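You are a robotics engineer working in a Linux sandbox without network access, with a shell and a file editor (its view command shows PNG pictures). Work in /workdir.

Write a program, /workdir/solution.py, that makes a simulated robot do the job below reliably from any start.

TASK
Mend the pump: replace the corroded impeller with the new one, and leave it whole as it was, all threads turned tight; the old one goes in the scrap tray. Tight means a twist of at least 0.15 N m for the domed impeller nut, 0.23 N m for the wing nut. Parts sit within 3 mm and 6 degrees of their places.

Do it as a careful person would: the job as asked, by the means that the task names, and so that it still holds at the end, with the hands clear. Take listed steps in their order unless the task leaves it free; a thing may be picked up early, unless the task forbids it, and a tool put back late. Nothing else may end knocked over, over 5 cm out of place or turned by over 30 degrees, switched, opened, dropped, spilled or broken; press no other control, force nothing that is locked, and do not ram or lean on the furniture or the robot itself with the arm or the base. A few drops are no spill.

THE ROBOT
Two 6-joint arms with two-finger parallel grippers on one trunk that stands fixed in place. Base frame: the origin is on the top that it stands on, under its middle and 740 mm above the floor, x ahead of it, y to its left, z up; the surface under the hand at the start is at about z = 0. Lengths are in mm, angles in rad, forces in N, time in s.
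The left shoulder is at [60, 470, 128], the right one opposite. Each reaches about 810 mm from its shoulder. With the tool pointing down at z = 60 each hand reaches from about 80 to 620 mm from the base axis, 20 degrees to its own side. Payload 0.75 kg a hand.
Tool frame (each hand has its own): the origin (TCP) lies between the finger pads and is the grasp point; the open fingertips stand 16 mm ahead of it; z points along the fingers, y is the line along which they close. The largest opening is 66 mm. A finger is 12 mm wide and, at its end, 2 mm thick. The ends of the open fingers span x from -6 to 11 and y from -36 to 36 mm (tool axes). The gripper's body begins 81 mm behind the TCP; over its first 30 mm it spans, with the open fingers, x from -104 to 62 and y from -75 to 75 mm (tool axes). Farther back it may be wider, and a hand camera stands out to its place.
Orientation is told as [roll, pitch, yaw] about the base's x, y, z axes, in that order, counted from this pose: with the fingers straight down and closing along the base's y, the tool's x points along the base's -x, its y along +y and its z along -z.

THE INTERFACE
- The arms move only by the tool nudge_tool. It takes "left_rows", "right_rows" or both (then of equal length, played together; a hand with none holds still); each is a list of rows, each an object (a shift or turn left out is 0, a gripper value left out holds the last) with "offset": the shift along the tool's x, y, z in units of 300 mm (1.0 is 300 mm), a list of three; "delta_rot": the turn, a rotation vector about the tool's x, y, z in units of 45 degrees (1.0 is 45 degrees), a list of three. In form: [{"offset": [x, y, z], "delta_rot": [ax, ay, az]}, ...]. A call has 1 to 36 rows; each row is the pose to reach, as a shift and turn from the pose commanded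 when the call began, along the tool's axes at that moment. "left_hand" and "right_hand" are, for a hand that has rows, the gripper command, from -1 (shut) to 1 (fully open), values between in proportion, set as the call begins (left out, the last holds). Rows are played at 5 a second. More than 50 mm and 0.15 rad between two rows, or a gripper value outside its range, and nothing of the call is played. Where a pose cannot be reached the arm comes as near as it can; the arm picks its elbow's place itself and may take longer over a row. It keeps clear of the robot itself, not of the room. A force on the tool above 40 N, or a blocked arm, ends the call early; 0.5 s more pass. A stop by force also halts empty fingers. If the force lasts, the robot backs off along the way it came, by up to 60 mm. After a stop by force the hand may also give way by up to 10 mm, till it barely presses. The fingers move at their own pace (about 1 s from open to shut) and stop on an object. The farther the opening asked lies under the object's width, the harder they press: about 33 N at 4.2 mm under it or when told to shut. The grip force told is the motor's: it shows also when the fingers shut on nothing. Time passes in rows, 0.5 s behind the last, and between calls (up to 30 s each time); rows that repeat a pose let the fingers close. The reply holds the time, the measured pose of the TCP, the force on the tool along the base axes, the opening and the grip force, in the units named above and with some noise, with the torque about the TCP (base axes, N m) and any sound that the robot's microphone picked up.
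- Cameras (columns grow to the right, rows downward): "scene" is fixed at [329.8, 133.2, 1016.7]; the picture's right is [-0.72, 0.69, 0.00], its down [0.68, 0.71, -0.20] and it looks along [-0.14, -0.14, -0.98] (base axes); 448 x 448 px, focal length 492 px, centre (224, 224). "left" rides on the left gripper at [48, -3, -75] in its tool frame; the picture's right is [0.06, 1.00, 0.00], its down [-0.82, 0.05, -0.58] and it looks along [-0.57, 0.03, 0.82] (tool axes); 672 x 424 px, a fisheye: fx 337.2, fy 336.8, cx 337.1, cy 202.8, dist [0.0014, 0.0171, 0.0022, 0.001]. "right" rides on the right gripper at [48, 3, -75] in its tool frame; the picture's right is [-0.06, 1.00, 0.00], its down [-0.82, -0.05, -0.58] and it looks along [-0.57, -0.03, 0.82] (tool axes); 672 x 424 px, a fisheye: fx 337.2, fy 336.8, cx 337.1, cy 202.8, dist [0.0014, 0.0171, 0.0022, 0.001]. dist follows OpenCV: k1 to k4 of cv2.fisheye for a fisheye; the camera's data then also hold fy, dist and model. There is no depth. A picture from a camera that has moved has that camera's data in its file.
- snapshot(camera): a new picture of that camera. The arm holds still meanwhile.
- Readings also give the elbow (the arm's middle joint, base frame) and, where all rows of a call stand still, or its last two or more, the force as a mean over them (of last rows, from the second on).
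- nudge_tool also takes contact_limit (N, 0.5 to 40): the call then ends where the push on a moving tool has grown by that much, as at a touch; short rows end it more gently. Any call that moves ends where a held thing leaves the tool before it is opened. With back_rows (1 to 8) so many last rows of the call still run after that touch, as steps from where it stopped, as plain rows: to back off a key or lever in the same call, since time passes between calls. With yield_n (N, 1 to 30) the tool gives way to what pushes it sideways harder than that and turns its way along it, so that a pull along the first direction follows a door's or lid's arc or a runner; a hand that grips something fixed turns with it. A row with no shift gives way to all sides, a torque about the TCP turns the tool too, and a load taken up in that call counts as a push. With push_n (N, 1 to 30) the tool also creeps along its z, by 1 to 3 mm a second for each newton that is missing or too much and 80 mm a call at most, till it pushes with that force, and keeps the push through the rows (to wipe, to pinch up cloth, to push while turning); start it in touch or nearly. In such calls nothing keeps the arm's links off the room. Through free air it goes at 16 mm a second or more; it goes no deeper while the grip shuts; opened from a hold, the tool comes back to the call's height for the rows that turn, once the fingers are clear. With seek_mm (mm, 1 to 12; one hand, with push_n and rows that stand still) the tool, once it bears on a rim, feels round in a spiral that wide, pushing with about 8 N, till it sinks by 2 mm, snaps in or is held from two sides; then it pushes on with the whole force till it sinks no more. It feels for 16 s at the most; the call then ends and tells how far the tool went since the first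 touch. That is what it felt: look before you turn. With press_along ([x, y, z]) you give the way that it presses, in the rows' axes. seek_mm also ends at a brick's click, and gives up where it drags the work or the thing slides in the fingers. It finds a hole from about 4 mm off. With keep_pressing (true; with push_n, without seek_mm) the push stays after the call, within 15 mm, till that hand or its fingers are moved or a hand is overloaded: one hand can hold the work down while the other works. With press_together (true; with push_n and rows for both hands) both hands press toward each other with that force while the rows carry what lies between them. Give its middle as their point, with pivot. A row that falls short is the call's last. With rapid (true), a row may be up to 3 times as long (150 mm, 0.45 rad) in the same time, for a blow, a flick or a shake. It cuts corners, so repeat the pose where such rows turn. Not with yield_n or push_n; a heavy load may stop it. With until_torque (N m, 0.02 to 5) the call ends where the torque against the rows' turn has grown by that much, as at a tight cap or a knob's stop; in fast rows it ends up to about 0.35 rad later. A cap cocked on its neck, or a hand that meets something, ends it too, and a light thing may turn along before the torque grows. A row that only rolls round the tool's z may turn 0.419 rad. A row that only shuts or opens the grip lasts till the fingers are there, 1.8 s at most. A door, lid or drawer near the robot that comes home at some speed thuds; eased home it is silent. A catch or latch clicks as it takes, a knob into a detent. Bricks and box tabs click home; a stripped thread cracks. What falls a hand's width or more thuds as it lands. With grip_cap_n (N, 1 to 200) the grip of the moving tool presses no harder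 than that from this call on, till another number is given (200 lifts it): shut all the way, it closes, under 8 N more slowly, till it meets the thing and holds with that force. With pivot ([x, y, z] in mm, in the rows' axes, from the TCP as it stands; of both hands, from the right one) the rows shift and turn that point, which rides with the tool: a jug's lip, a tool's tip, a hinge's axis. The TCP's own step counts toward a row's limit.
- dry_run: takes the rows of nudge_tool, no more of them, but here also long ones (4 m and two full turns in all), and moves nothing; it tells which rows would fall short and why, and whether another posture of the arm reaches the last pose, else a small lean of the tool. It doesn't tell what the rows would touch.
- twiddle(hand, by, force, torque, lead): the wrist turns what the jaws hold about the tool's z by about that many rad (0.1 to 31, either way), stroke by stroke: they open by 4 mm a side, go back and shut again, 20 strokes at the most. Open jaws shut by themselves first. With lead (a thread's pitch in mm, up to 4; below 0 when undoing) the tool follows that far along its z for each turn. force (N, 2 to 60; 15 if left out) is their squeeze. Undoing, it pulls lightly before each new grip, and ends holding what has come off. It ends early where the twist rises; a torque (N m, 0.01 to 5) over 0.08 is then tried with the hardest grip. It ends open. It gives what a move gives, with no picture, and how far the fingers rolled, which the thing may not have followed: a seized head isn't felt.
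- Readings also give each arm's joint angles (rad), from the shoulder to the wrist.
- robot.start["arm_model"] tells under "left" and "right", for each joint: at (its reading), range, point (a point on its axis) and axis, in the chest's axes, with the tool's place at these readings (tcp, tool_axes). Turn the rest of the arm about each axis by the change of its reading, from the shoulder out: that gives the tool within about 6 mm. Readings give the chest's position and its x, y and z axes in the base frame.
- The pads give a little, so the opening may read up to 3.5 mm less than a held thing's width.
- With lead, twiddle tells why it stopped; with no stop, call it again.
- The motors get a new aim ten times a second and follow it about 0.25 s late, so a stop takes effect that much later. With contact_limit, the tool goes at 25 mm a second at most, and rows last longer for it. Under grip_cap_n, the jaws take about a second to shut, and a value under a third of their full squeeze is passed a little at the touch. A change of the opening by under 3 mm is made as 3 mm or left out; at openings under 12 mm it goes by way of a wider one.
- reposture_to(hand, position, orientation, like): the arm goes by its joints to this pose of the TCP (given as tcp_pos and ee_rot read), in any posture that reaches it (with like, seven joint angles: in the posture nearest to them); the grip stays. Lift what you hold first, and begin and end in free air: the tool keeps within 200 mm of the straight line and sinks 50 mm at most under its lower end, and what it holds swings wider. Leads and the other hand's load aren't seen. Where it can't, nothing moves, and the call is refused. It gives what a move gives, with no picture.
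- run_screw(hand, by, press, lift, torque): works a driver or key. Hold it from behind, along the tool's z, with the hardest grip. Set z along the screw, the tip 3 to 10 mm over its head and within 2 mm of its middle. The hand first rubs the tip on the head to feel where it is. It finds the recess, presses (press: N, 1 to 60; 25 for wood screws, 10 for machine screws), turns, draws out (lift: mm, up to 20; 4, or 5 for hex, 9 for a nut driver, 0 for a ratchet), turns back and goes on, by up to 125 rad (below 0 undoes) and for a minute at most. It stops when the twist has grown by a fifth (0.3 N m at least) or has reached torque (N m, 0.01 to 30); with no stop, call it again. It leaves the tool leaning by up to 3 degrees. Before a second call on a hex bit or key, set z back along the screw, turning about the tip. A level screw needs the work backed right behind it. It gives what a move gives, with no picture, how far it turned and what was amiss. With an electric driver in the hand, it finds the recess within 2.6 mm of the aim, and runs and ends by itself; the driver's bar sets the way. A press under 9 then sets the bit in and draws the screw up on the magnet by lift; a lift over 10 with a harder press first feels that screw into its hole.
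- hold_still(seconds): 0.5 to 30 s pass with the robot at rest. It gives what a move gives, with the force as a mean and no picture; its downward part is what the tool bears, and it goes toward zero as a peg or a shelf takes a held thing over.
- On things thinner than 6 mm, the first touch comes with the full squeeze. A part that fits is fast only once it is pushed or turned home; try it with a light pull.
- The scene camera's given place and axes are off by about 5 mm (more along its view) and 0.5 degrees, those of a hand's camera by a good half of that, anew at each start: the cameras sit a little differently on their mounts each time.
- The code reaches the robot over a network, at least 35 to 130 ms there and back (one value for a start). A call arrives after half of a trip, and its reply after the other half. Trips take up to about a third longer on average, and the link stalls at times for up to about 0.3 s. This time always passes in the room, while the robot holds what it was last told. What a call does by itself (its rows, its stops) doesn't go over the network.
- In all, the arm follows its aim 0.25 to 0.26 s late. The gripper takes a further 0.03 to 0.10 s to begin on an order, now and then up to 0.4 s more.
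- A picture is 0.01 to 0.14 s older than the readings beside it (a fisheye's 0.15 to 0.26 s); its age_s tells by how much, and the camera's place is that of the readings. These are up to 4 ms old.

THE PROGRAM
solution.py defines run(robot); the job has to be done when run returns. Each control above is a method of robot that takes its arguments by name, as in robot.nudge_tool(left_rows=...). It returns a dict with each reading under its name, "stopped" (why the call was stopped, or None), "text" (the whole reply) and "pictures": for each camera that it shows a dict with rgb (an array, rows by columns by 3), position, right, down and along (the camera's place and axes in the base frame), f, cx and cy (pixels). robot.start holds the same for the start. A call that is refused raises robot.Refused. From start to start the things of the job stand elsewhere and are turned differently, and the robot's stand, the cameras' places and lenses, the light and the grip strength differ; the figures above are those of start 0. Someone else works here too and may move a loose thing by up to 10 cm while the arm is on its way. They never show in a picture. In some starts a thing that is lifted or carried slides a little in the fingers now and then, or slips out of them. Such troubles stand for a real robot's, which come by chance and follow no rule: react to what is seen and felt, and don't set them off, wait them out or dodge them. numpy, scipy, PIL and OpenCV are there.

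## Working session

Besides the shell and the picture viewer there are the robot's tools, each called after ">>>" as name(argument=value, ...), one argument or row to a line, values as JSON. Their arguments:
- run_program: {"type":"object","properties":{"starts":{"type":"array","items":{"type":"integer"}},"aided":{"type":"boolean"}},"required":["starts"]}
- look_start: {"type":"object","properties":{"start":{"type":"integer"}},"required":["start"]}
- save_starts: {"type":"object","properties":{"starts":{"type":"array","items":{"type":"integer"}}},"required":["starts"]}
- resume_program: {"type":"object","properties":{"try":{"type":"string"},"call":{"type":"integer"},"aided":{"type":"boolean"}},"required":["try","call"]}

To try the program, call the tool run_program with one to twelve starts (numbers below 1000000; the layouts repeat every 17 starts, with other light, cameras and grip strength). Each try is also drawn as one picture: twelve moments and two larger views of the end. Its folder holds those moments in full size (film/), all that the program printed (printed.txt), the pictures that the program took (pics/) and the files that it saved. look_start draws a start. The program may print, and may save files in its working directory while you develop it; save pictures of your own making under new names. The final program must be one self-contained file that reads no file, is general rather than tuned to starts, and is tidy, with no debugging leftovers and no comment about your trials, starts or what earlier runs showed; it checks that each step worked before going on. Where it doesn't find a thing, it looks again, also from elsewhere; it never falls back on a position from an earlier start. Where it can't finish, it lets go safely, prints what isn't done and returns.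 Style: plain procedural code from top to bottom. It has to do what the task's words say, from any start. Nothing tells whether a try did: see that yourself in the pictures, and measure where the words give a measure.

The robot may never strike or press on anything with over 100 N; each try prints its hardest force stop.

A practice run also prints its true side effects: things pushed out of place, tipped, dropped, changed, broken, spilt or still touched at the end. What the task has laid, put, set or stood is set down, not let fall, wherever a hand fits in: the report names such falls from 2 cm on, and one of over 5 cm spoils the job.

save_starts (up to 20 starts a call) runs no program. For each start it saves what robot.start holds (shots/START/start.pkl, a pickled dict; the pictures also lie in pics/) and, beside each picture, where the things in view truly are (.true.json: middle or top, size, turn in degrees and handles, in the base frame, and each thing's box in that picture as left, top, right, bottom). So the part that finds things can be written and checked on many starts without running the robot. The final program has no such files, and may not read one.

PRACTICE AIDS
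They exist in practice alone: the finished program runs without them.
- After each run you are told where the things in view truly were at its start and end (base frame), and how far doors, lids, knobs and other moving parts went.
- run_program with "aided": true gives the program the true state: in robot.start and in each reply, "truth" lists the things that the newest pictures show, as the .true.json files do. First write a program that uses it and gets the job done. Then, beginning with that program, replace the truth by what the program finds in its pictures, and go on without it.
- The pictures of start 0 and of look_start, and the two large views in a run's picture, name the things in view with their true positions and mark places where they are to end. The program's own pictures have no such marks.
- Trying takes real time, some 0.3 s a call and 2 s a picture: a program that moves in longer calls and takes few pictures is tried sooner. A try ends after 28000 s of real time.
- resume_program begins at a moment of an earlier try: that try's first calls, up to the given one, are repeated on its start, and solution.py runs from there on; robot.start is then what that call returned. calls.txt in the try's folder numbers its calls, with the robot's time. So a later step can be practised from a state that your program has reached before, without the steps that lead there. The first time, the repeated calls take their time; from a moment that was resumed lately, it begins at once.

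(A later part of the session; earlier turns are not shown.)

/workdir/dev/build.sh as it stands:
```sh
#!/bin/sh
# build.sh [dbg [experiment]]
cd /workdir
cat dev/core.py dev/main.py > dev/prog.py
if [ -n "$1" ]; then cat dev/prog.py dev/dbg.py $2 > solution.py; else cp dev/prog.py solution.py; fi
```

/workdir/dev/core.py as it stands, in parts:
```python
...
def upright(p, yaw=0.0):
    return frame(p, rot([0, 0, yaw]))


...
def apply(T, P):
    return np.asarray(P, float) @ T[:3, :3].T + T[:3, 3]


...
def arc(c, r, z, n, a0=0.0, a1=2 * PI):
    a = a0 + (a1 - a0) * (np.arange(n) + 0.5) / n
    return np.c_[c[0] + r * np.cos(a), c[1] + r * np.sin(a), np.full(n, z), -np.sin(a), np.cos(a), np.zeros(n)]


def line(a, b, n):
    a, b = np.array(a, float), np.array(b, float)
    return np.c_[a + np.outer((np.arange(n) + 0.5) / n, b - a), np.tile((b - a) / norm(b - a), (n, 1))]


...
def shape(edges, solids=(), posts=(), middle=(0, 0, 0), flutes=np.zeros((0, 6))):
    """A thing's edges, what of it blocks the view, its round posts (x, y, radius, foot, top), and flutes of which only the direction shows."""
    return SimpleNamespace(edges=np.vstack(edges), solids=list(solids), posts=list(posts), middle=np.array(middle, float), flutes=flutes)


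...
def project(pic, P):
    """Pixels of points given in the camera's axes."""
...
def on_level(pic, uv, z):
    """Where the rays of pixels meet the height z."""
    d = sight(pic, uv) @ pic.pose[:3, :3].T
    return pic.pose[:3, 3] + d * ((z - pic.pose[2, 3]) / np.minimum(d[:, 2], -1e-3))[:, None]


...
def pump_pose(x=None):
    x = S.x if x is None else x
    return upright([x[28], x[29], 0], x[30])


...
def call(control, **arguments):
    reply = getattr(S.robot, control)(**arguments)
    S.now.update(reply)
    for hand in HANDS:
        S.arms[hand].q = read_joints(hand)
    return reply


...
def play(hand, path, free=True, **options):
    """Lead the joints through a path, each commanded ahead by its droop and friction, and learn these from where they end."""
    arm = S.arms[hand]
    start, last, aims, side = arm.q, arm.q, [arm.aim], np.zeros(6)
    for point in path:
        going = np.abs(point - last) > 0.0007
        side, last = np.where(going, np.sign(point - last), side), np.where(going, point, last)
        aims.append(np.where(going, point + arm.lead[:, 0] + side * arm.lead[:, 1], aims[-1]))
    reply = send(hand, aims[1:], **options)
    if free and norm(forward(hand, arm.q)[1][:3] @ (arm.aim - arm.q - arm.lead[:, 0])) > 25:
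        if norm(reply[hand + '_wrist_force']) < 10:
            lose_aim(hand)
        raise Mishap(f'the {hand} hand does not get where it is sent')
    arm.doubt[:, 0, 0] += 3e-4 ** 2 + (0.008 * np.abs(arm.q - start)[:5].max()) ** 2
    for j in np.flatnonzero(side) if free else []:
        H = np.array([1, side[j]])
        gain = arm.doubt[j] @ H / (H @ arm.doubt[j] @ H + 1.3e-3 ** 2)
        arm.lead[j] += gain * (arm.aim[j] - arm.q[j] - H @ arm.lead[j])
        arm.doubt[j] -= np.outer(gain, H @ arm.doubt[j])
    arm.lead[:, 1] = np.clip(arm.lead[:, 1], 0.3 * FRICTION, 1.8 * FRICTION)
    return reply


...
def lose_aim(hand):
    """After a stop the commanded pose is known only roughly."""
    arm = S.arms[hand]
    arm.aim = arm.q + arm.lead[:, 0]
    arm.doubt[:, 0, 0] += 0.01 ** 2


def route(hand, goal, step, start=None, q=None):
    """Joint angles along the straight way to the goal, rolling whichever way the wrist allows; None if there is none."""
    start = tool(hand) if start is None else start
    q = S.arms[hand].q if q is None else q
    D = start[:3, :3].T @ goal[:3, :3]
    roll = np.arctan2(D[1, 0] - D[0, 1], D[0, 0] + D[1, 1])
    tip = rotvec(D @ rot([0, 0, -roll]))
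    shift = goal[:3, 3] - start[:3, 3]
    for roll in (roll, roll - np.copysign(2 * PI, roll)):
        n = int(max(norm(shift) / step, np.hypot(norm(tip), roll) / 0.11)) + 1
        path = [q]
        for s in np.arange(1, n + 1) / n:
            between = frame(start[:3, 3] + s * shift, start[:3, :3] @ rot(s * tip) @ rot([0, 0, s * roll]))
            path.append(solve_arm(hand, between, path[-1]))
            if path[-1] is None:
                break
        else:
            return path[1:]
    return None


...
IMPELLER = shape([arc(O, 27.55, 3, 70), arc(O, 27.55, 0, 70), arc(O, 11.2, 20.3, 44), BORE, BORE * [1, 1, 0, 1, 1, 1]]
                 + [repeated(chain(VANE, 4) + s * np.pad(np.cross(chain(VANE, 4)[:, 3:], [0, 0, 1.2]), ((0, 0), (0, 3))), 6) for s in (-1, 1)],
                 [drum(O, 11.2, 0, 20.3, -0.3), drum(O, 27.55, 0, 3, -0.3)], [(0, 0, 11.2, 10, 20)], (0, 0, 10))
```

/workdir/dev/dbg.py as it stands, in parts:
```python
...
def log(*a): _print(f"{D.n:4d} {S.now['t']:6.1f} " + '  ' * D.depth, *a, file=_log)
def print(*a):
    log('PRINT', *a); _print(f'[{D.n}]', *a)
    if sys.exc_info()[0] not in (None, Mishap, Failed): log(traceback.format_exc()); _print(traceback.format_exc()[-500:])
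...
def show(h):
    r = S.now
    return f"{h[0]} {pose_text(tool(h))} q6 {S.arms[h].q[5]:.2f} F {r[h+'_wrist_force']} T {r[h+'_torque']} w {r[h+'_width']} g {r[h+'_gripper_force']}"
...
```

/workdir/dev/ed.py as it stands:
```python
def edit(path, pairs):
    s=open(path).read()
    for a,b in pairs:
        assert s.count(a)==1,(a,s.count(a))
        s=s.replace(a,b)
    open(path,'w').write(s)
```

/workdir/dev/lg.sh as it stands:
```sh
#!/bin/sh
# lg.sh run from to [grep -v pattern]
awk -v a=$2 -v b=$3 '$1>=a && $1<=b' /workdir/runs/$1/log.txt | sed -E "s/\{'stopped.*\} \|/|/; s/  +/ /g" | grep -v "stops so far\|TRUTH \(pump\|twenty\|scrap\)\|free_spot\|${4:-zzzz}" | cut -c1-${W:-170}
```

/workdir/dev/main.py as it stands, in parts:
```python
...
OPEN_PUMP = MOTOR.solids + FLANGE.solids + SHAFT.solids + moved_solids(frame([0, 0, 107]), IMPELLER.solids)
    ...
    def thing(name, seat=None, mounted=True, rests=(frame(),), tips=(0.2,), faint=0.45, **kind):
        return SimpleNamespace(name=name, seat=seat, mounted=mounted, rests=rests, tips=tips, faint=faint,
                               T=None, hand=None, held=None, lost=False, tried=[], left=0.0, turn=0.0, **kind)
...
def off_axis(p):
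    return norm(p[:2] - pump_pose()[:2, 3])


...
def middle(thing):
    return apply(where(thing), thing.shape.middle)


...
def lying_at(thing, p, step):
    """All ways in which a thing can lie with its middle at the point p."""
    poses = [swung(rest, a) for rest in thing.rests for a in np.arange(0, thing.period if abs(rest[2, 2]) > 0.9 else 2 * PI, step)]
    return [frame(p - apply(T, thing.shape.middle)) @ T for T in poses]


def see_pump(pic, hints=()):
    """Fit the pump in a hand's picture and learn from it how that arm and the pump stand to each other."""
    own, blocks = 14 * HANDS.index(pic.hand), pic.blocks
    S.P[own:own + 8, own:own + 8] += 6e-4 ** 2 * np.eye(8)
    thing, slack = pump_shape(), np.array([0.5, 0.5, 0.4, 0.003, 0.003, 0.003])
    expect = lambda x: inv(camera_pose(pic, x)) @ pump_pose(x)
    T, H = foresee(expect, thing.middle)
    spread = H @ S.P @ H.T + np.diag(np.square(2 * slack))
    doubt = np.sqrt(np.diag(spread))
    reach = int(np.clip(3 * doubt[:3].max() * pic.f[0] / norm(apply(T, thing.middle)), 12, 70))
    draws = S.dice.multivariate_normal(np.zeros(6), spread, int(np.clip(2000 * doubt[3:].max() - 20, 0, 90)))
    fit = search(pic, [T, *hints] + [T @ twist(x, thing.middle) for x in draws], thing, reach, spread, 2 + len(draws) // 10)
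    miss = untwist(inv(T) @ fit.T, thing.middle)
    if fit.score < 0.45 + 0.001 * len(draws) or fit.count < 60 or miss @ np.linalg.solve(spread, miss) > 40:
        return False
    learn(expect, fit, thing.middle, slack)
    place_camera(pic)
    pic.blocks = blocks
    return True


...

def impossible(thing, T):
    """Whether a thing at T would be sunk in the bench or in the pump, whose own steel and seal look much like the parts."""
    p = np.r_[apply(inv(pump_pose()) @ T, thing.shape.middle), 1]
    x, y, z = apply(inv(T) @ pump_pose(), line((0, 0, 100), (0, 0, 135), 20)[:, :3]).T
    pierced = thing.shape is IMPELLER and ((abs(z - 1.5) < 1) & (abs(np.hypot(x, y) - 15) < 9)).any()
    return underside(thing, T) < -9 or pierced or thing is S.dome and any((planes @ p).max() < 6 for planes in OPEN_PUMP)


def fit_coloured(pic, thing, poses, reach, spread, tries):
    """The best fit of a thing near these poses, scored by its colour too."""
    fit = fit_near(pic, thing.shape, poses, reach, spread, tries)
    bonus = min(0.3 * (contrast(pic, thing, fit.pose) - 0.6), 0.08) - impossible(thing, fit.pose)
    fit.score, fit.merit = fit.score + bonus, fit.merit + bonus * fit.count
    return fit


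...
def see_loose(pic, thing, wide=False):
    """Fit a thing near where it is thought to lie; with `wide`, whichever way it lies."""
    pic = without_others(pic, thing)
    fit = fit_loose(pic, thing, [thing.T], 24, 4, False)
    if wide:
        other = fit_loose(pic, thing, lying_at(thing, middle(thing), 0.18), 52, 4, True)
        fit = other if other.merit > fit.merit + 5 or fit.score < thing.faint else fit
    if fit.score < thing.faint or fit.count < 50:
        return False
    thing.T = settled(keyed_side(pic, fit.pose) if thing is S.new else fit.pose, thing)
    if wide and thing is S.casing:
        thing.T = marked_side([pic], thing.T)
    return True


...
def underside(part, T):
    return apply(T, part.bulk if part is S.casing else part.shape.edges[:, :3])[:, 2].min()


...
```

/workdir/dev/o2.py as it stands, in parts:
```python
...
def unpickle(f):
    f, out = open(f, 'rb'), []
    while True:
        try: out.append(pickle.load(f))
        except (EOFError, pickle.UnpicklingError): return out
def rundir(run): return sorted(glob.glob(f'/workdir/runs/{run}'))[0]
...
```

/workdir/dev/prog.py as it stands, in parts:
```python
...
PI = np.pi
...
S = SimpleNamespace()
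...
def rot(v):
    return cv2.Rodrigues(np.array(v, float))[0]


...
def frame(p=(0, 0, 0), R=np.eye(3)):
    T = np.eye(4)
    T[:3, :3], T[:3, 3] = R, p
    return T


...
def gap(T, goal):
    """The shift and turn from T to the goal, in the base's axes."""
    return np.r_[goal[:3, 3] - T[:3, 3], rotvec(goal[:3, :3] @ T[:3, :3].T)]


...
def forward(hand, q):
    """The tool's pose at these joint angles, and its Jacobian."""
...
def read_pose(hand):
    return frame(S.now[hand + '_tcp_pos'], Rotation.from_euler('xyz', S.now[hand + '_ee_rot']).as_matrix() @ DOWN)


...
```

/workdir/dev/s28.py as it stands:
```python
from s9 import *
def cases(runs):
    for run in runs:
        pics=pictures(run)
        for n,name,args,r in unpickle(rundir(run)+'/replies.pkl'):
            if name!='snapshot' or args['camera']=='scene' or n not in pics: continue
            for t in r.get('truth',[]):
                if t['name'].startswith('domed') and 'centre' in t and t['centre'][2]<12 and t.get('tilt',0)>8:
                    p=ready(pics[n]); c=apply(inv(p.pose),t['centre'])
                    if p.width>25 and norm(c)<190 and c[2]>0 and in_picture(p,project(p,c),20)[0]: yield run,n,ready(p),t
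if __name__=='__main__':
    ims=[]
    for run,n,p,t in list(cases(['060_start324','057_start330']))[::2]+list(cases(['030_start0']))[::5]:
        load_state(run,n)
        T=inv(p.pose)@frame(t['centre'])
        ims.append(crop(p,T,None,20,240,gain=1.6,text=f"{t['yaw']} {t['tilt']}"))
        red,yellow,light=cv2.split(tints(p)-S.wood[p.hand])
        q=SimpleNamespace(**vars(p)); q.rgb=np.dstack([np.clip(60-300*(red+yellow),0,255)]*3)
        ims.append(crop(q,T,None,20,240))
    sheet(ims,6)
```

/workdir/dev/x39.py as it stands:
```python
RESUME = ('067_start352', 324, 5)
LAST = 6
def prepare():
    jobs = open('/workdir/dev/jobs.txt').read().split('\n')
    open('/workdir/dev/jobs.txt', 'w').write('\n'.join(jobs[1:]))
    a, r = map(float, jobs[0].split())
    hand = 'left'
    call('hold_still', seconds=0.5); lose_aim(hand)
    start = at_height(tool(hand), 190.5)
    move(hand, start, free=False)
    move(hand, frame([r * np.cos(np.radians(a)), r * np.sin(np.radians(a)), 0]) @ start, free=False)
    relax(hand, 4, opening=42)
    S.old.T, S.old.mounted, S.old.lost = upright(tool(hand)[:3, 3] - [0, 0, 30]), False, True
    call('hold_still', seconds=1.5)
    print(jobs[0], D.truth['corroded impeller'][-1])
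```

```bash
cd /workdir/dev; cat > s45.py <<'EOF'
from s28 import *
np.set_printoptions(precision=1, suppress=True)
def chain_of(run, hand, C, lo=0, hi=9999):
    for n, name, a, r in unpickle(rundir(run) + '/replies.pkl'):
        if n > hi: break
        if name == 'nudge_tool' and hand + '_rows' in a:
            row = a[hand + '_rows'][-1]
            C = C @ frame(np.array(row.get('offset', [0, 0, 0])) * 300, rot(np.array(row.get('delta_rot', [0, 0, 0])) * PI / 4))
        if n >= lo and name != 'snapshot' and (name == 'hold_still' or hand + '_rows' in a):
            S.now = r; print(run, n, name, len(a.get(hand + '_rows', [])), read_pose(hand)[:3, 3], 'C-meas', gap(read_pose(hand), C) * [1, 1, 1, 1e3, 1e3, 1e3], r[hand + '_wrist_force'], r['t'])
    return C
st = unpickle(rundir('067_start352') + '/states.pkl'); vars(S).update(st[0][2])
C = chain_of('067_start352', 'left', forward('left', S.arms['left'].aim)[0], 325, 342)
EOF
python s45.py; sed -n 336,342p ../runs/067_start352/calls.txt | cut -c1-200; head -c 1500 ../runs/091_start352/calls.txt | tail -c 300; tail -n +339 ../runs/091_start352/calls.txt | head -12 | cut -c1-200; python - <<'EOF'
import sys; sys.path.insert(0,'/workdir/dev')
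from s28 import *
for n, name, a, r in unpickle(rundir('091_start352') + '/replies.pkl')[:14]:
    print(n, name, [k for k in a], len(a.get('left_rows', [])), r['left_tcp_pos'], r['left_ee_rot'], r['left_wrist_force'], r['t'])
EOF
```

```text
067_start352 325 nudge_tool 23 [133.8 -27.2 167.9] C-meas [ -2.4  -0.3  -3.5   5.4  12.  -11. ] [0.0, 0.3, 1.7] 618.1
067_start352 327 nudge_tool 4 [135.5 -28.  153.9] C-meas [ 0.9  0.5 -4.6  7.  12.8 -0.2] [-0.4, -0.3, 1.2] 619.8
067_start352 329 nudge_tool 5 [134.1 -31.1 137.4] C-meas [-3.6  0.7 -4.4 10.4 16.3 -4.4] [0.5, -0.2, 1.5] 621.7
067_start352 330 nudge_tool 2 [132.2 -28.9 134.4] C-meas [-2.3 -0.4 -1.6  1.4  8.1 -1. ] [-0.6, 1.3, 0.5] 622.6
067_start352 331 nudge_tool 2 [132.5 -30.4 134.5] C-meas [-2.2 -0.   3.3 -8.8  7.2  0.5] [0.5, -1.4, 2.1] 623.6
067_start352 332 nudge_tool 2 [132.5 -30.4 134.5] C-meas [-1.8  0.3  3.9 -8.1  6.5 -0.5] [-0.6, -0.5, 1.7] 624.6
067_start352 333 nudge_tool 2 [132.6 -30.3 134.6] C-meas [ -1.5  -0.    4.9 -11.3   3.9  -0.6] [-0.1, -0.7, 1.4] 625.6
067_start352 334 nudge_tool 2 [132.4 -29.6 134.5] C-meas [ -1.2  -0.8   5.6 -16.4   2.9   1.8] [1.0, -0.2, -0.4] 626.6
067_start352 335 nudge_tool 2 [132.6 -29.7 134.6] C-meas [ -1.3  -0.7   6.  -16.8   2.9   0.5] [-0.7, -0.6, 1.2] 627.5
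067_start352 336 nudge_tool 2 [132.6 -29.7 134.7] C-meas [ -1.1  -0.8   6.3 -18.2   2.    0.5] [-0.4, -0.6, 0.4] 628.5
067_start352 337 nudge_tool 5 [133.4 -29.9 135.8] C-meas [-0.5 -1.1  2.4 -8.   9.5 -2.2] [0.4, -1.4, 0.2] 630.1
067_start352 339 nudge_tool 12 [133.3 -30.6 167.1] C-meas [  0.4  -1.3  13.6 -30.2   3.4   5.5] [-0.1, 0.0, -2.8] 633.4
067_start352 340 nudge_tool 16 [108.7 158.  144. ] C-meas [-1.5 -0.9  0.5 -9.4  8.3 -1.8] [1.3, -2.0, -1.8] 637.8
067_start352 342 nudge_tool 9 [111.3 157.2  46.2] C-meas [-0.3  1.5 -4.3  9.2 12.2  1.6] [-0.3, -0.1, -0.6] 640.5
336 628.5 s nudge_tool
337 630.1 s nudge_tool
338 630.2 s snapshot
339 633.4 s nudge_tool
340 637.8 s nudge_tool
341 637.8 s snapshot
342 640.5 s nudge_tool
l
59 140.9 s nudge_tool
60 141.9 s nudge_tool
61 142.8 s nudge_tool
62 144.4 s nudge_tool
63 146.8 s nudge_tool
64 150.2 s nudge_tool
65 151.2 s nudge_tool
66 152.2 s nudge_tool
67 153.1 s nudge_tool
68 154.1 s nudge_tool
69 155.7 s nudge_tool
70 158.2 s nudge_tool
71 161.6 s nudge_tool
72 162.5 s n339 633.4 s nudge_tool
340 634.7 s hold_still
341 635.6 s nudge_tool
342 637.0 s nudge_tool
343 638.4 s nudge_tool
344 640.5 s hold_still
345 645.5 s nudge_tool
346 646.5 s nudge_tool
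347 646.6 s snapshot
348 651.1 s nudge_tool
349 651.2 s snapshot
350 659.7 s nudge_tool
325 hold_still ['seconds'] 0 [133.4, -30.7, 167.4] [0.026, -0.227, -2.053] [-0.1, 0.0, -2.6] 634.7
326 nudge_tool ['left_rows'] 2 [134.0, -31.7, 192.1] [0.028, -0.225, -2.051] [0.3, 0.9, -1.5] 635.6
327 nudge_tool ['left_rows'] 4 [142.7, -3.4, 191.4] [0.032, -0.232, -2.051] [0.0, -2.6, -0.9] 637.0
328 nudge_tool ['left_rows', 'left_hand'] 4 [142.6, -3.7, 194.2] [0.033, -0.236, -2.051] [-0.4, 0.5, -1.3] 638.4
329 hold_still ['seconds'] 0 [143.0, -3.8, 194.6] [0.035, -0.236, -2.051] [1.2, -0.2, -0.4] 640.5
330 nudge_tool ['left_rows'] 22 [324.3, 401.8, 313.2] [-0.036, -0.035, 0.047] [-0.9, -0.8, -1.0] 645.5
331 nudge_tool ['right_rows'] 0 [324.4, 401.8, 313.4] [-0.036, -0.035, 0.047] [-2.0, 0.7, -1.3] 646.5Traceback (most recent call last):
  File "<stdin>", line 4, in <module>
KeyError: 'left_tcp_pos'
```

```bash
cd /workdir/dev; cat > /tmp/e.py <<'EOF'
import sys; sys.path.insert(0, '/workdir/dev')
from ed import edit
edit('/workdir/dev/core.py', [
("""        if norm(reply[hand + '_wrist_force']) < 10:
            lose_aim(hand)
""", """        if norm(reply[hand + '_wrist_force']) < 10:
            aim_anew(hand)
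"""),
("""def route(hand, goal, step, start=None, q=None):
""", """def aim_anew(hand):
    \"\"\"Command the present pose outright, so that the commanded pose is known again.\"\"\"
    arm, aim = S.arms[hand], S.arms[hand].q
    call('reposture_to', hand=hand, position=S.now[hand + '_tcp_pos'], orientation=S.now[hand + '_ee_rot'], like=S.now[hand + '_joint angles'])
    arm.lead[:, 0] = aim - arm.q
    lose_aim(hand)


def route(hand, goal, step, start=None, q=None):
"""),
])
edit('/workdir/dev/main.py', [
("""def impossible(thing, T):
    \"\"\"Whether a thing at T would be sunk in the bench or in the pump, whose own steel and seal look much like the parts.\"\"\"
    p = np.r_[apply(inv(pump_pose()) @ T, thing.shape.middle), 1]
    x, y, z = apply(inv(T) @ pump_pose(), line((0, 0, 100), (0, 0, 135), 20)[:, :3]).T
    pierced = thing.shape is IMPELLER and ((abs(z - 1.5) < 1) & (abs(np.hypot(x, y) - 15) < 9)).any()
    return underside(thing, T) < -9 or pierced or thing is S.dome and any((planes @ p).max() < 6 for planes in OPEN_PUMP)
""", """def impossible(pic, thing, T):
    \"\"\"Whether a thing at T would be sunk in the bench, or is in truth the pump's own steel or seal, which look much like the parts.\"\"\"
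    p = np.r_[apply(inv(pump_pose()) @ T, thing.shape.middle), 1]
    rim = on_level(pic, project(pic, apply(inv(pic.pose) @ T, arc(O, 27.5, 0, 24)[:, :3])), 97)
    seal = thing.shape is IMPELLER and np.mean([33 < off_axis(point) < 44 for point in rim]) > 0.6
    return underside(thing, T) < -9 or seal or thing is S.dome and any((planes @ p).max() < 6 for planes in OPEN_PUMP)
"""),
("impossible(thing, fit.pose)", "impossible(pic, thing, fit.pose)"),
("""def see_pump(pic, hints=()):
""", """def propped(thing):
    \"\"\"The ways in which an impeller that is over the pump can lean on the shaft with its back.\"\"\"
    if thing.shape is not IMPELLER or off_axis(middle(thing)) > 45:
        return []
    return [pump_pose() @ upright([0, 0, 0], a) @ frame([22, 0, 127.5], rot([0, 0.97, 0])) @ upright(-thing.shape.middle, b)
            for b in np.arange(0, thing.period, 0.21) for a in np.arange(36) * PI / 18]


def see_pump(pic, hints=()):
"""),
("lying_at(thing, middle(thing), 0.18), 52, 4, True)", "lying_at(thing, middle(thing), 0.18) + propped(thing), 52, 4, True)"),
])
edit('/workdir/dev/x39.py', [("call('hold_still', seconds=0.5); lose_aim(hand)", "call('hold_still', seconds=0.5); log(show(hand), S.now['left_joint angles']); aim_anew(hand); log(show(hand), S.now['left_joint angles'], S.arms[hand].lead[:, 0] * 1000)")])
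EOF
python /tmp/e.py; ./build.sh dbg dev/x39.py; timeout 560 python s43.py
```

```text
026_start0 291 ok el 17/17 [-4.2 -0.6  1.2] 4.8s
028_start0 295 ok el 17/17 [-3.8 -0.6  2.4] 3.9s
028_start0 298 ok el 17/17 [-2.9  0.6  1.1] 3.9s
046_start254 268 ok el 162/162 [4.  1.  2.6] 4.2s
046_start254 272 BAD el 153/162 [1.8 0.2 1.9] 4.0s
054_start254 280 ok el 164/161 [0.6 0.4 2.1] 4.0s
054_start254 290 BAD el 161/146 [-0.  -0.9  0.1] 5.1s
054_start254 300 ok el 140/139 [2.5 0.5 2. ] 4.1s
054_start254 315 ok el 139/139 [ 1.8 -0.2  1.6] 3.7s
054_start254 323 ok el 139/136 [2.3 1.3 0.3] 3.8s
091_start352 334 ok el 54/54 [-3.3 -0.9  0.3] 7.3s
091_start352 341 ok el 55/54 [-3.1 -0.9  0.5] 8.1s
091_start352 343 ok el 55/54 [-3.5 -1.3 -0.7] 8.5s
091_start352 346 ok el 54/54 [-5.5  1.   1.7] 8.9s
091_start352 348 ok el 54/54 [-5.3  1.2  2. ] 7.7s
091_start352 350 ok el 54/54 [-5.3  1.1  2.1] 8.1s
047_start221 307 ok el 158/159 [-3.3  1.1  0.6] 4.7s
047_start221 310 ok el 159/159 [-3.4  2.9  1.4] 5.1s
047_start221 371 ok el 149/150 [-2.6  1.8  1. ] 5.3s
047_start221 373 ok el 146/150 [-4.3  3.3  1.5] 4.3s
047_start221 467 ok el 57/58 [-2.2  1.  -2.1] 7.9s
047_start221 469 ok el 57/58 [-1.7  1.3 -2.9] 8.6s
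047_start221 471 ok el 57/58 [-3.3  1.2  0.1] 8.7s
047_start221 475 ok el 57/58 [-2.4 -0.7  0.2] 9.2s
good 22 seen 24 of 24
```

View /tmp/m.png

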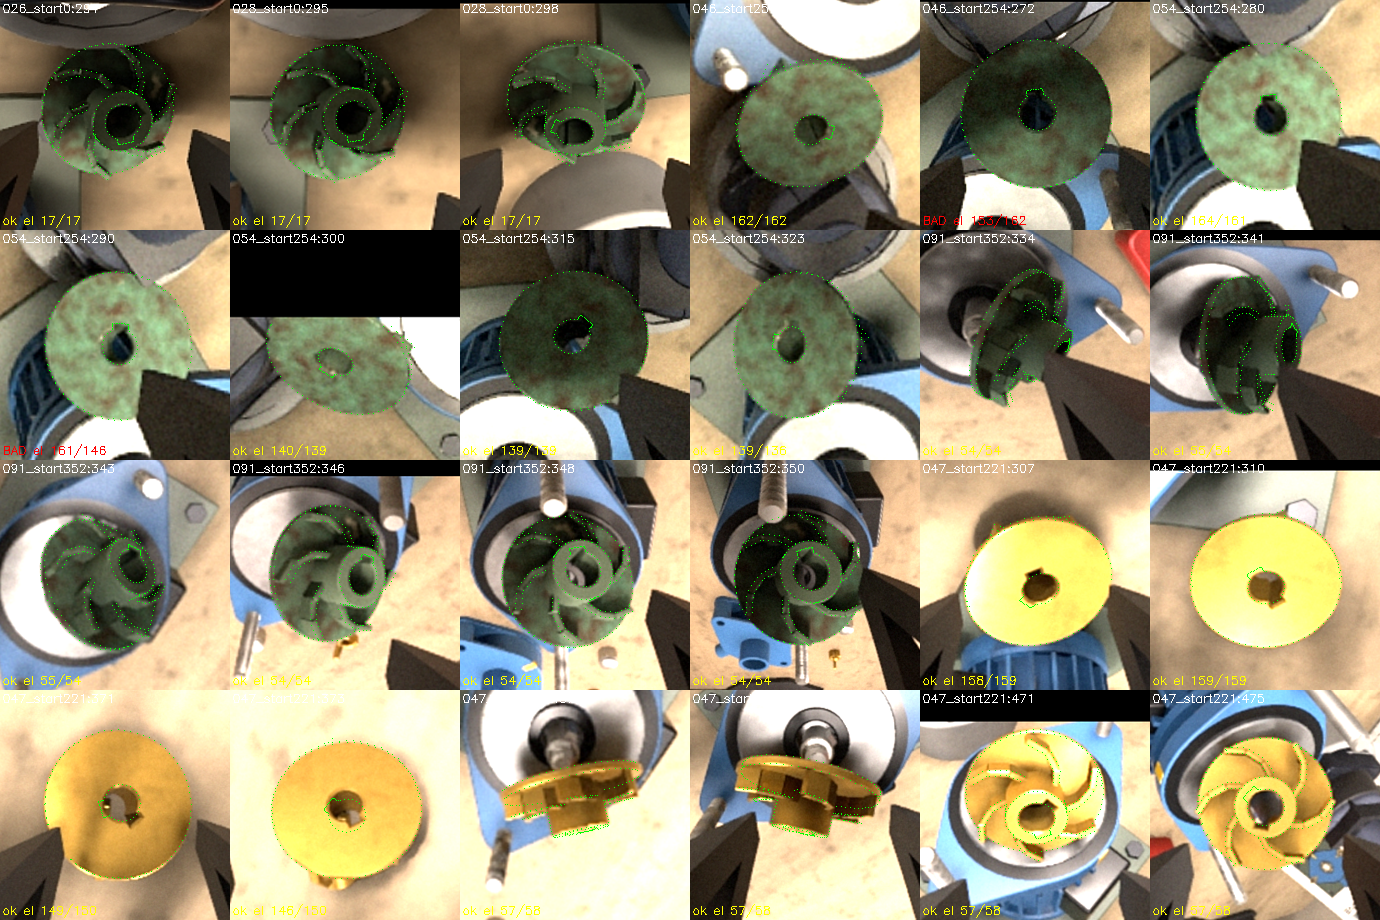

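```bash
cd /workdir/dev; cat > /tmp/e.py <<'EOF'
import sys; sys.path.insert(0, '/workdir/dev')
from ed import edit
edit('/workdir/dev/main.py', [
("seal = thing.shape is IMPELLER and np.mean(", "seal = thing.shape is IMPELLER and T[2, 2] < 0 and np.mean("),
])
EOF
python /tmp/e.py; printf '76 30\n86 55\n86 20\n-86 40\n86 40\n' > jobs.txt; ./build.sh dbg dev/x39.py
```

```text
(no output)
```

>>> resume_program(
  try="067_start352",
  call=339,
  aided=true,
)

```text
start 352: the program ran to its end; ended at 707 s after 39 calls; force stops 0; side effects: none; picture: runs/094_start352/film.png
truly, at the start (base frame, mm): new impeller middle [282.0, 258.0, 10.0], turned 14.0 degrees; blue pump casing middle [128.0, -20.0, 125.0], turned 90.0 degrees; domed impeller nut middle [140.0, -20.0, 136.0], turned 90.0 degrees; wing nut middle [140.0, -78.0, 138.0], turned 90.0 degrees; wing nut middle [140.0, 38.0, 138.0], turned 90.0 degrees; corroded impeller middle [140.0, -20.0, 117.0], turned 90.0 degrees; scrap top [115.0, 173.0, 4.0], turned 130.0 degrees; scrap tray middle [115.0, 173.0, 16.0], turned 130.0 degrees
truly, at the end (base frame, mm): shaft seal middle [140.0, -20.0, 103.0], turned 96.0 degrees; new impeller middle [284.0, 261.0, 10.0], turned 14.0 degrees; blue pump casing middle [67.0, -213.0, 29.0], turned 119.0 degrees; domed impeller nut middle [188.0, -210.0, 10.0], turned 8.0 degrees; wing nut middle [177.0, -289.0, 11.0], turned -91.0 degrees; wing nut middle [258.0, -160.0, 11.0], turned -91.0 degrees; corroded impeller middle [117.0, 162.0, 14.0], turned 170.0 degrees; scrap top [115.0, 173.0, 4.0], turned 130.0 degrees; scrap tray middle [115.0, 173.0, 16.0], turned 130.0 degrees
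[330] 76 30 (210.0, 279.0, 10.0, 142.0, 180)
end t 707.4 calls 363 cpu 19
```

```bash
cd /workdir/dev; W=230 ./lg.sh 094_start352 324 420 "fit pump\|fit WING\|fit DOMED" | head -90
```

```text
 325 634.6 l [134.9 -19.4 170.1] yaw -119.5 lean 11.0 q6 -0.69 F [-0.1, 0.0, -2.6] T [0.0, 0.01, -0.03] w 22.3 g 33.0 [1.379, 0.387, 0.0, 1.255, 0.124, 1.309, -0.693]
 326 634.6 TRUTH corroded impeller (141.0, -20.0, 144.0, 96.0, 2)
 326 635.4 l [135.3 -19.2 164.8] yaw -119.3 lean 10.5 q6 -0.69 F [0.4, 0.5, 0.4] T [-0.03, 0.0, 0.02] w 22.3 g 33.2 [1.377, 0.394, 0.0, 1.258, 0.124, 1.307, -0.693] [ 1. -10.5 -0.1 -0.4 -2.6 -1.3]
 327 635.4 TRUTH corroded impeller (140.0, -18.0, 166.0, 96.0, 2)
 328 636.4 TRUTH corroded impeller (150.0, 9.0, 158.0, 96.0, 3)
 329 637.4 TRUTH new impeller (284.0, 261.0, 10.0, 14.0, 0)
 329 637.4 TRUTH corroded impeller (210.0, 279.0, 10.0, 142.0, 180)
 329 637.4 !! None ['heard: thud']
 330 640.8 PRINT 76 30 (210.0, 279.0, 10.0, 142.0, 180)
 330 640.8 ======== step 5 scrap corroded impeller cpu 1
 330 640.8 > hunt corroded impeller
 331 646.1 - travel left [310.1 399.5 320. ] yaw -0.0 lean 0.0 => None | l [309.8 399.8 316.3] yaw -0.0 lean 0.3 q6 0.31 F [-1.6, -0.3, -1.6] T [-0.02, -0.02, -0.03] w 42.2 g 0.0
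 332 647.1 - travel right [ 309.9 -399.5 320. ] yaw -0.0 lean 0.0 => None | r [ 308.6 -399.9 322.4] yaw -0.2 lean 0.7 q6 0.17 F [-0.3, -1.0, -1.9] T [0.02, 0.01, 0.04] w 34.9 g 0.1
 333 647.1 TRUTH shaft seal (140.0, -20.0, 103.0, 96.0, 0)
 333 647.1 - newcomers corroded impeller => [[202. 277.7 10. ], [277.5 255.3 10. ], [148.8 -32.1 120. ]] 
 333 647.1 > inspect corroded impeller
 334 651.8 - travel right [148.8 -32.1 178. ] yaw -0.0 lean 0.0 42 => None | r [141.5 -30.9 174.8] yaw 0.4 lean 1.4 q6 1.28 F [0.1, 0.7, -0.6] T [0.02, -0.03, 0.02] w 41.8 g 0.1
 335 651.8 fit IMPELLER pic335 score 0.35 n 126 [273.4 254.8 5.3] yaw 20.6 lean 0.2 off [2.2 1.7 3.4 0.1 0.1 3.6]
 335 651.8 fit IMPELLER pic335 score 0.20 n 316 [142.3 -33.4 106.7] yaw 2.2 lean 0.4 off [-6.6 -1.4 -3.3 0.4 -0. 2.2]
 335 651.8 fit IMPELLER pic335 score 0.23 n 325 [128.2 -20.1 106.7] yaw 32.3 lean 0.4 off 
 335 651.8 fit IMPELLER pic335 score 0.44 n 143 [127.6 -22.8 128.9] yaw 53.4 lean 1.5 off 
 335 651.8 fit IMPELLER pic335 score 0.26 n 247 [142.7 -23.1 116.5] yaw -9.4 lean 56.8 off 
 335 651.8 fit IMPELLER pic335 score 0.24 n 241 [141.5 -21.4 118.5] yaw 6.8 lean 56.3 off 
 335 651.8 fit IMPELLER pic335 score 0.24 n 254 [141.9 -23.4 117.1] yaw 3.0 lean 55.2 off 
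 335 651.8 fit IMPELLER pic335 score 0.25 n 264 [143. -23.4 115.6] yaw 15.3 lean 56.4 off 
 335 651.8 fit IMPELLER pic335 score 0.25 n 260 [142.7 -21.5 116.3] yaw 34.7 lean 56.2 off 
 335 651.8 fit IMPELLER pic335 score 0.28 n 223 [137.2 -16.9 118.2] yaw 54.4 lean 62.6 off 
 335 651.8 fit IMPELLER pic335 score 0.27 n 146 [133.7 -23.8 129.4] yaw -22.1 lean 73.1 off 
 335 651.8 fit IMPELLER pic335 score 0.62 n 141 [123.6 -22.5 131.2] yaw -63.1 lean 32.6 off 
 335 651.8 fit IMPELLER pic335 score 0.33 n 144 [134.2 -25.3 128.4] yaw -47.5 lean 73.5 off 
 335 651.8 - see_loose pic335 corroded impeller => False 
 335 651.8 > inspect corroded impeller
 336 664.5 - travel right [ 309.9 -399.5 320. ] yaw -0.0 lean 0.0 => None | r [ 311.9 -402.5 321.8] yaw 0.1 lean 1.1 q6 0.14 F [-0.7, -0.3, -2.0] T [0.02, -0.03, -0.04] w 41.8 g 0.0
 337 668.6 - travel left [202. 277.7 68. ] yaw 60.0 lean 0.0 42 => None | l [203.6 275.4 70. ] yaw 60.1 lean 0.3 q6 2.03 F [0.0, -0.9, 1.0] T [0.03, 0.01, -0.01] w 42.2 g 0.2
 338 668.6 fit IMPELLER pic338 score 0.25 n 119 [269.7 263.2 1.3] yaw 18.1 lean 0.1 off [ 1.1 10.8 -0.6 0.1 0.1 1.1]
 338 668.6 fit IMPELLER pic338 score 0.17 n 338 [199.7 286.5 0.4] yaw 4.5 lean 0.7 off [-2.4 8.8 0.4 -0.1 -0.7 4.5]
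 338 668.6 fit IMPELLER pic338 score 0.17 n 338 [199.7 286.5 -0.4] yaw 9.9 lean 0.7 off 
 338 668.6 fit IMPELLER pic338 score 0.43 n 143 [201.5 279.7 23.1] yaw 9.2 lean 0.5 off 
 338 668.6 - see_loose pic338 corroded impeller => True 
 338 668.6 - plan corroded impeller left [109.2 165.6 4. ] => [ns, 58.04] 
 338 668.6 > take corroded impeller left ns
 339 674.3 - travel left [192. 278.2 81. ] yaw 9.2 lean 11.5 66 => None | l [191.8 278.9 80.5] yaw 9.4 lean 11.2 q6 1.46 F [1.0, -1.5, -0.6] T [0.01, -0.01, 0.01] w 65.9 g 0.0
 340 674.3 fit IMPELLER pic340 score 0.63 n 320 [275.2 264.2 3.4] yaw 17.9 lean 0.4 off [ 6.6 10.3 1.5 -0.4 0.1 1. ]
 340 674.3 fit IMPELLER pic340 score 0.56 n 154 [201.6 280.3 22.6] yaw 9.8 lean 0.6 off [-0.2 0.6 0.5 -0.6 -0.1 -0.6]
 340 674.3 - see_loose pic340 corroded impeller => True 
 341 676.2 - travel left [198.7 279.9 47.1] yaw 9.8 lean 11.5 66 => None | l [196.8 279.4 47.4] yaw 9.1 lean 11.3 q6 1.47 F [-0.2, -0.6, -0.5] T [0.01, 0.04, 0.02] w 65.9 g 0.1
 342 676.2 fit IMPELLER pic342 score 0.28 n 307 [274.3 262. 4.9] yaw 16.6 lean 0.8 off [ 5.2 8.2 3. 0.6 0.6 -0.4]
 342 676.2 fit IMPELLER pic342 score 0.52 n 152 [201.8 280.6 22.3] yaw 6.2 lean 0.5 off [-0.3 0.2 0.4 -0.3 -0.4 3.6]
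 342 676.2 - see_loose pic342 corroded impeller => True 
 345 680.0 - trim left [202.1 280.7 31.1] yaw 6.2 lean 11.5 1.00 => None | miss [ 0. 0. 0.9 0.3 -0. 0.2]
 346 680.0 TRUTH corroded impeller (210.0, 280.0, 10.0, 142.0, 180)
 346 681.5 - shut_on left 55 2.50 => None l [202.5 281.2 30.3] yaw 6.2 lean 11.5 q6 1.43 F [-0.1, -0.3, -0.2] T [0.03, 0.0, 0.01] w 55.2 g 32.8
 347 681.5 fit IMPELLER pic347 score 0.50 n 151 [202. 281.3 22.7] yaw 4.1 lean 0.2 off [-0.2 0.3 -0.3 -0.2 -0. 2.2]
 347 681.5 fit IMPELLER pic347 score 0.51 n 150 [202. 281.3 22.6] yaw 3.5 lean 0.4 off 
 348 681.5 TRUTH corroded impeller (202.0, 281.0, 53.0, 142.0, 179)
 348 683.7 - target_now corroded impeller [109.2 165.6 4. ] => [109.2 165.6 24.3] yaw 30.0 lean 0.0 
 348 683.7 > hover corroded impeller [109.2 165.6 24.3] yaw 30.0 lean 0.0 110
 349 683.7 TRUTH corroded impeller (118.0, 167.0, 121.0, 168.0, 180)
 349 686.5 - travel left [109.5 166.1 142. ] yaw 32.2 lean 11.5 => None | l [110.2 167.2 140.7] yaw 32.4 lean 11.5 q6 2.18 F [0.9, 2.6, -2.0] T [-0.05, -0.02, 0.02] w 55.2 g 32.7
 350 686.5 fit IMPELLER pic350 score 0.52 n 149 [109.6 167.1 132.9] yaw 29.5 lean 0.2 off [-0. 0.2 0.1 0.4 0.1 0.7]
 350 686.5 fit IMPELLER pic350 score 0.51 n 150 [109.5 167. 133.2] yaw 29.8 lean 0.5 off 
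 350 686.5 > set_down corroded impeller [109.2 165.6 24.3] yaw 30.0 lean 0.0
 350 686.5 > hover corroded impeller [109.2 165.6 24.3] yaw 30.0 lean 0.0 14
 351 686.5 TRUTH corroded impeller (117.0, 163.0, 28.0, 168.0, 180)
 351 689.2 - travel left [109.6 165.8 46.1] yaw 32.9 lean 11.6 => None | l [109.8 163.1 47.7] yaw 32.8 lean 11.5 q6 2.25 F [-0.3, 0.2, -0.3] T [0.04, 0.02, -0.01] w 55.2 g 32.7
 352 689.2 fit IMPELLER pic352 score 0.47 n 148 [109.3 163.3 40. ] yaw 28.0 lean 0.7 off [-0. 0. 0.1 0.1 -0.4 1.9]
 352 689.2 fit IMPELLER pic352 score 0.47 n 149 [109.4 163.1 40.1] yaw 30.0 lean 0.2 off 
 353 689.2 TRUTH corroded impeller (116.0, 164.0, 17.0, 170.0, 180)
 354 690.9 TRUTH corroded impeller (116.0, 163.0, 14.0, 170.0, 180)
 355 692.3 TRUTH corroded impeller (117.0, 162.0, 14.0, 170.0, 180)
 355 693.7 - press left 4.50 => None | l [110.1 163.4 33.6] yaw 34.8 lean 10.9 q6 2.28 F [-2.3, 4.9, 18.4] T [0.13, -0.02, 0.07] w 55.2 g 32.9
 355 693.7 > release corroded impeller
 359 698.1 fit IMPELLER pic359 score 0.55 n 318 [272.4 262.3 4.6] yaw 17.2 lean 0.3 off [ 3.4 9.2 2.6 0.3 -0. 0.3]
 359 698.1 fit IMPELLER pic359 score 0.60 n 155 [109.5 162.3 26.4] yaw 28.5 lean 0.3 off [ 0.4 -0.5 -0.8 -0.2 0.1 1.4]
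 359 698.1 fit IMPELLER pic359 score 0.17 n 337 [110.2 162.6 5.8] yaw -2.2 lean 0.6 off 
 359 698.1 fit IMPELLER pic359 score 0.63 n 153 [109.5 162.3 26.5] yaw -0.1 lean 0.1 off 
 359 698.1 fit IMPELLER pic359 score 0.65 n 155 [109.5 162.3 26.4] yaw -8.0 lean 0.1 off 
 359 698.1 fit IMPELLER pic359 score 0.65 n 156 [109.5 162.3 26.4] yaw -13.4 lean 0.3 off 
 359 698.1 fit IMPELLER pic359 score 0.66 n 155 [109.5 162.3 26.4] yaw -12.8 lean 0.4 off 
 359 698.1 fit IMPELLER pic359 score 0.65 n 155 [109.5 162.3 26.4] yaw -11.5 lean 0.3 off 
 359 698.1 - see_loose pic359 corroded impeller => True 
 361 706.4 - travel left [310.1 399.5 320. ] yaw -0.0 lean 0.0 => None | l [306. 400.3 319.9] yaw 0.2 lean 0.3 q6 0.32 F [-1.3, 0.2, -2.2] T [0.05, 0.02, 0.04] w 65.9 g 0.1
 362 707.4 - travel right [ 309.9 -399.5 320. ] yaw -0.0 lean 0.0 => None | r [ 308.1 -401.4 322.2] yaw 0.2 lean 0.7 q6 0.16 F [1.7, -0.7, 2.1] T [-0.02, 0.02, 0.02] w 41.8 g 0.0
```

>>> resume_program(
  try="067_start352",
  call=339,
  aided=true,
)

```text
start 352: the program ran to its end; ended at 736 s after 45 calls; force stops 0; side effects: none; picture: runs/095_start352/film.png
truly, at the start (base frame, mm): new impeller middle [282.0, 258.0, 10.0], turned 14.0 degrees; blue pump casing middle [128.0, -20.0, 125.0], turned 90.0 degrees; domed impeller nut middle [140.0, -20.0, 136.0], turned 90.0 degrees; wing nut middle [140.0, -78.0, 138.0], turned 90.0 degrees; wing nut middle [140.0, 38.0, 138.0], turned 90.0 degrees; corroded impeller middle [140.0, -20.0, 117.0], turned 90.0 degrees; scrap top [115.0, 173.0, 4.0], turned 130.0 degrees; scrap tray middle [115.0, 173.0, 16.0], turned 130.0 degrees
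truly, at the end (base frame, mm): shaft seal middle [140.0, -20.0, 103.0], turned 96.0 degrees; new impeller middle [282.0, 258.0, 10.0], turned 14.0 degrees; blue pump casing middle [67.0, -213.0, 29.0], turned 119.0 degrees; domed impeller nut middle [188.0, -210.0, 10.0], turned 8.0 degrees; wing nut middle [177.0, -289.0, 11.0], turned -91.0 degrees; wing nut middle [258.0, -160.0, 11.0], turned -91.0 degrees; corroded impeller middle [115.0, 161.0, 14.0], turned 100.0 degrees; scrap top [115.0, 173.0, 4.0], turned 130.0 degrees; scrap tray middle [115.0, 173.0, 16.0], turned 130.0 degrees
[330] 86 55 (214.0, 49.0, 10.0, 110.0, 180)
end t 735.4 calls 369 cpu 30
```

>>> resume_program(
  try="067_start352",
  call=339,
  aided=true,
)

```text
start 352: the program ran to its end; ended at 704 s after 35 calls; force stops 0; side effects: none; picture: runs/096_start352/film.png
truly, at the start (base frame, mm): new impeller middle [282.0, 258.0, 10.0], turned 14.0 degrees; blue pump casing middle [128.0, -20.0, 125.0], turned 90.0 degrees; domed impeller nut middle [140.0, -20.0, 136.0], turned 90.0 degrees; wing nut middle [140.0, -78.0, 138.0], turned 90.0 degrees; wing nut middle [140.0, 38.0, 138.0], turned 90.0 degrees; corroded impeller middle [140.0, -20.0, 117.0], turned 90.0 degrees; scrap top [115.0, 173.0, 4.0], turned 130.0 degrees; scrap tray middle [115.0, 173.0, 16.0], turned 130.0 degrees
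truly, at the end (base frame, mm): shaft seal middle [140.0, -20.0, 103.0], turned 96.0 degrees; new impeller middle [282.0, 258.0, 10.0], turned 14.0 degrees; blue pump casing middle [67.0, -213.0, 29.0], turned 119.0 degrees; domed impeller nut middle [188.0, -210.0, 10.0], turned 8.0 degrees; wing nut middle [177.0, -289.0, 11.0], turned -91.0 degrees; wing nut middle [258.0, -160.0, 11.0], turned -91.0 degrees; corroded impeller middle [117.0, 163.0, 14.0], turned -122.0 degrees; scrap top [115.0, 173.0, 4.0], turned 130.0 degrees; scrap tray middle [115.0, 173.0, 16.0], turned 130.0 degrees
[330] 86 20 (149.0, 14.0, 118.0, 100.0, 29)
end t 703.8 calls 359 cpu 16
```

```bash
cd /workdir/dev; cp core.py core_097.py; cp main.py main_097.py; ./build.sh dbg
```

```text
(no output)
```

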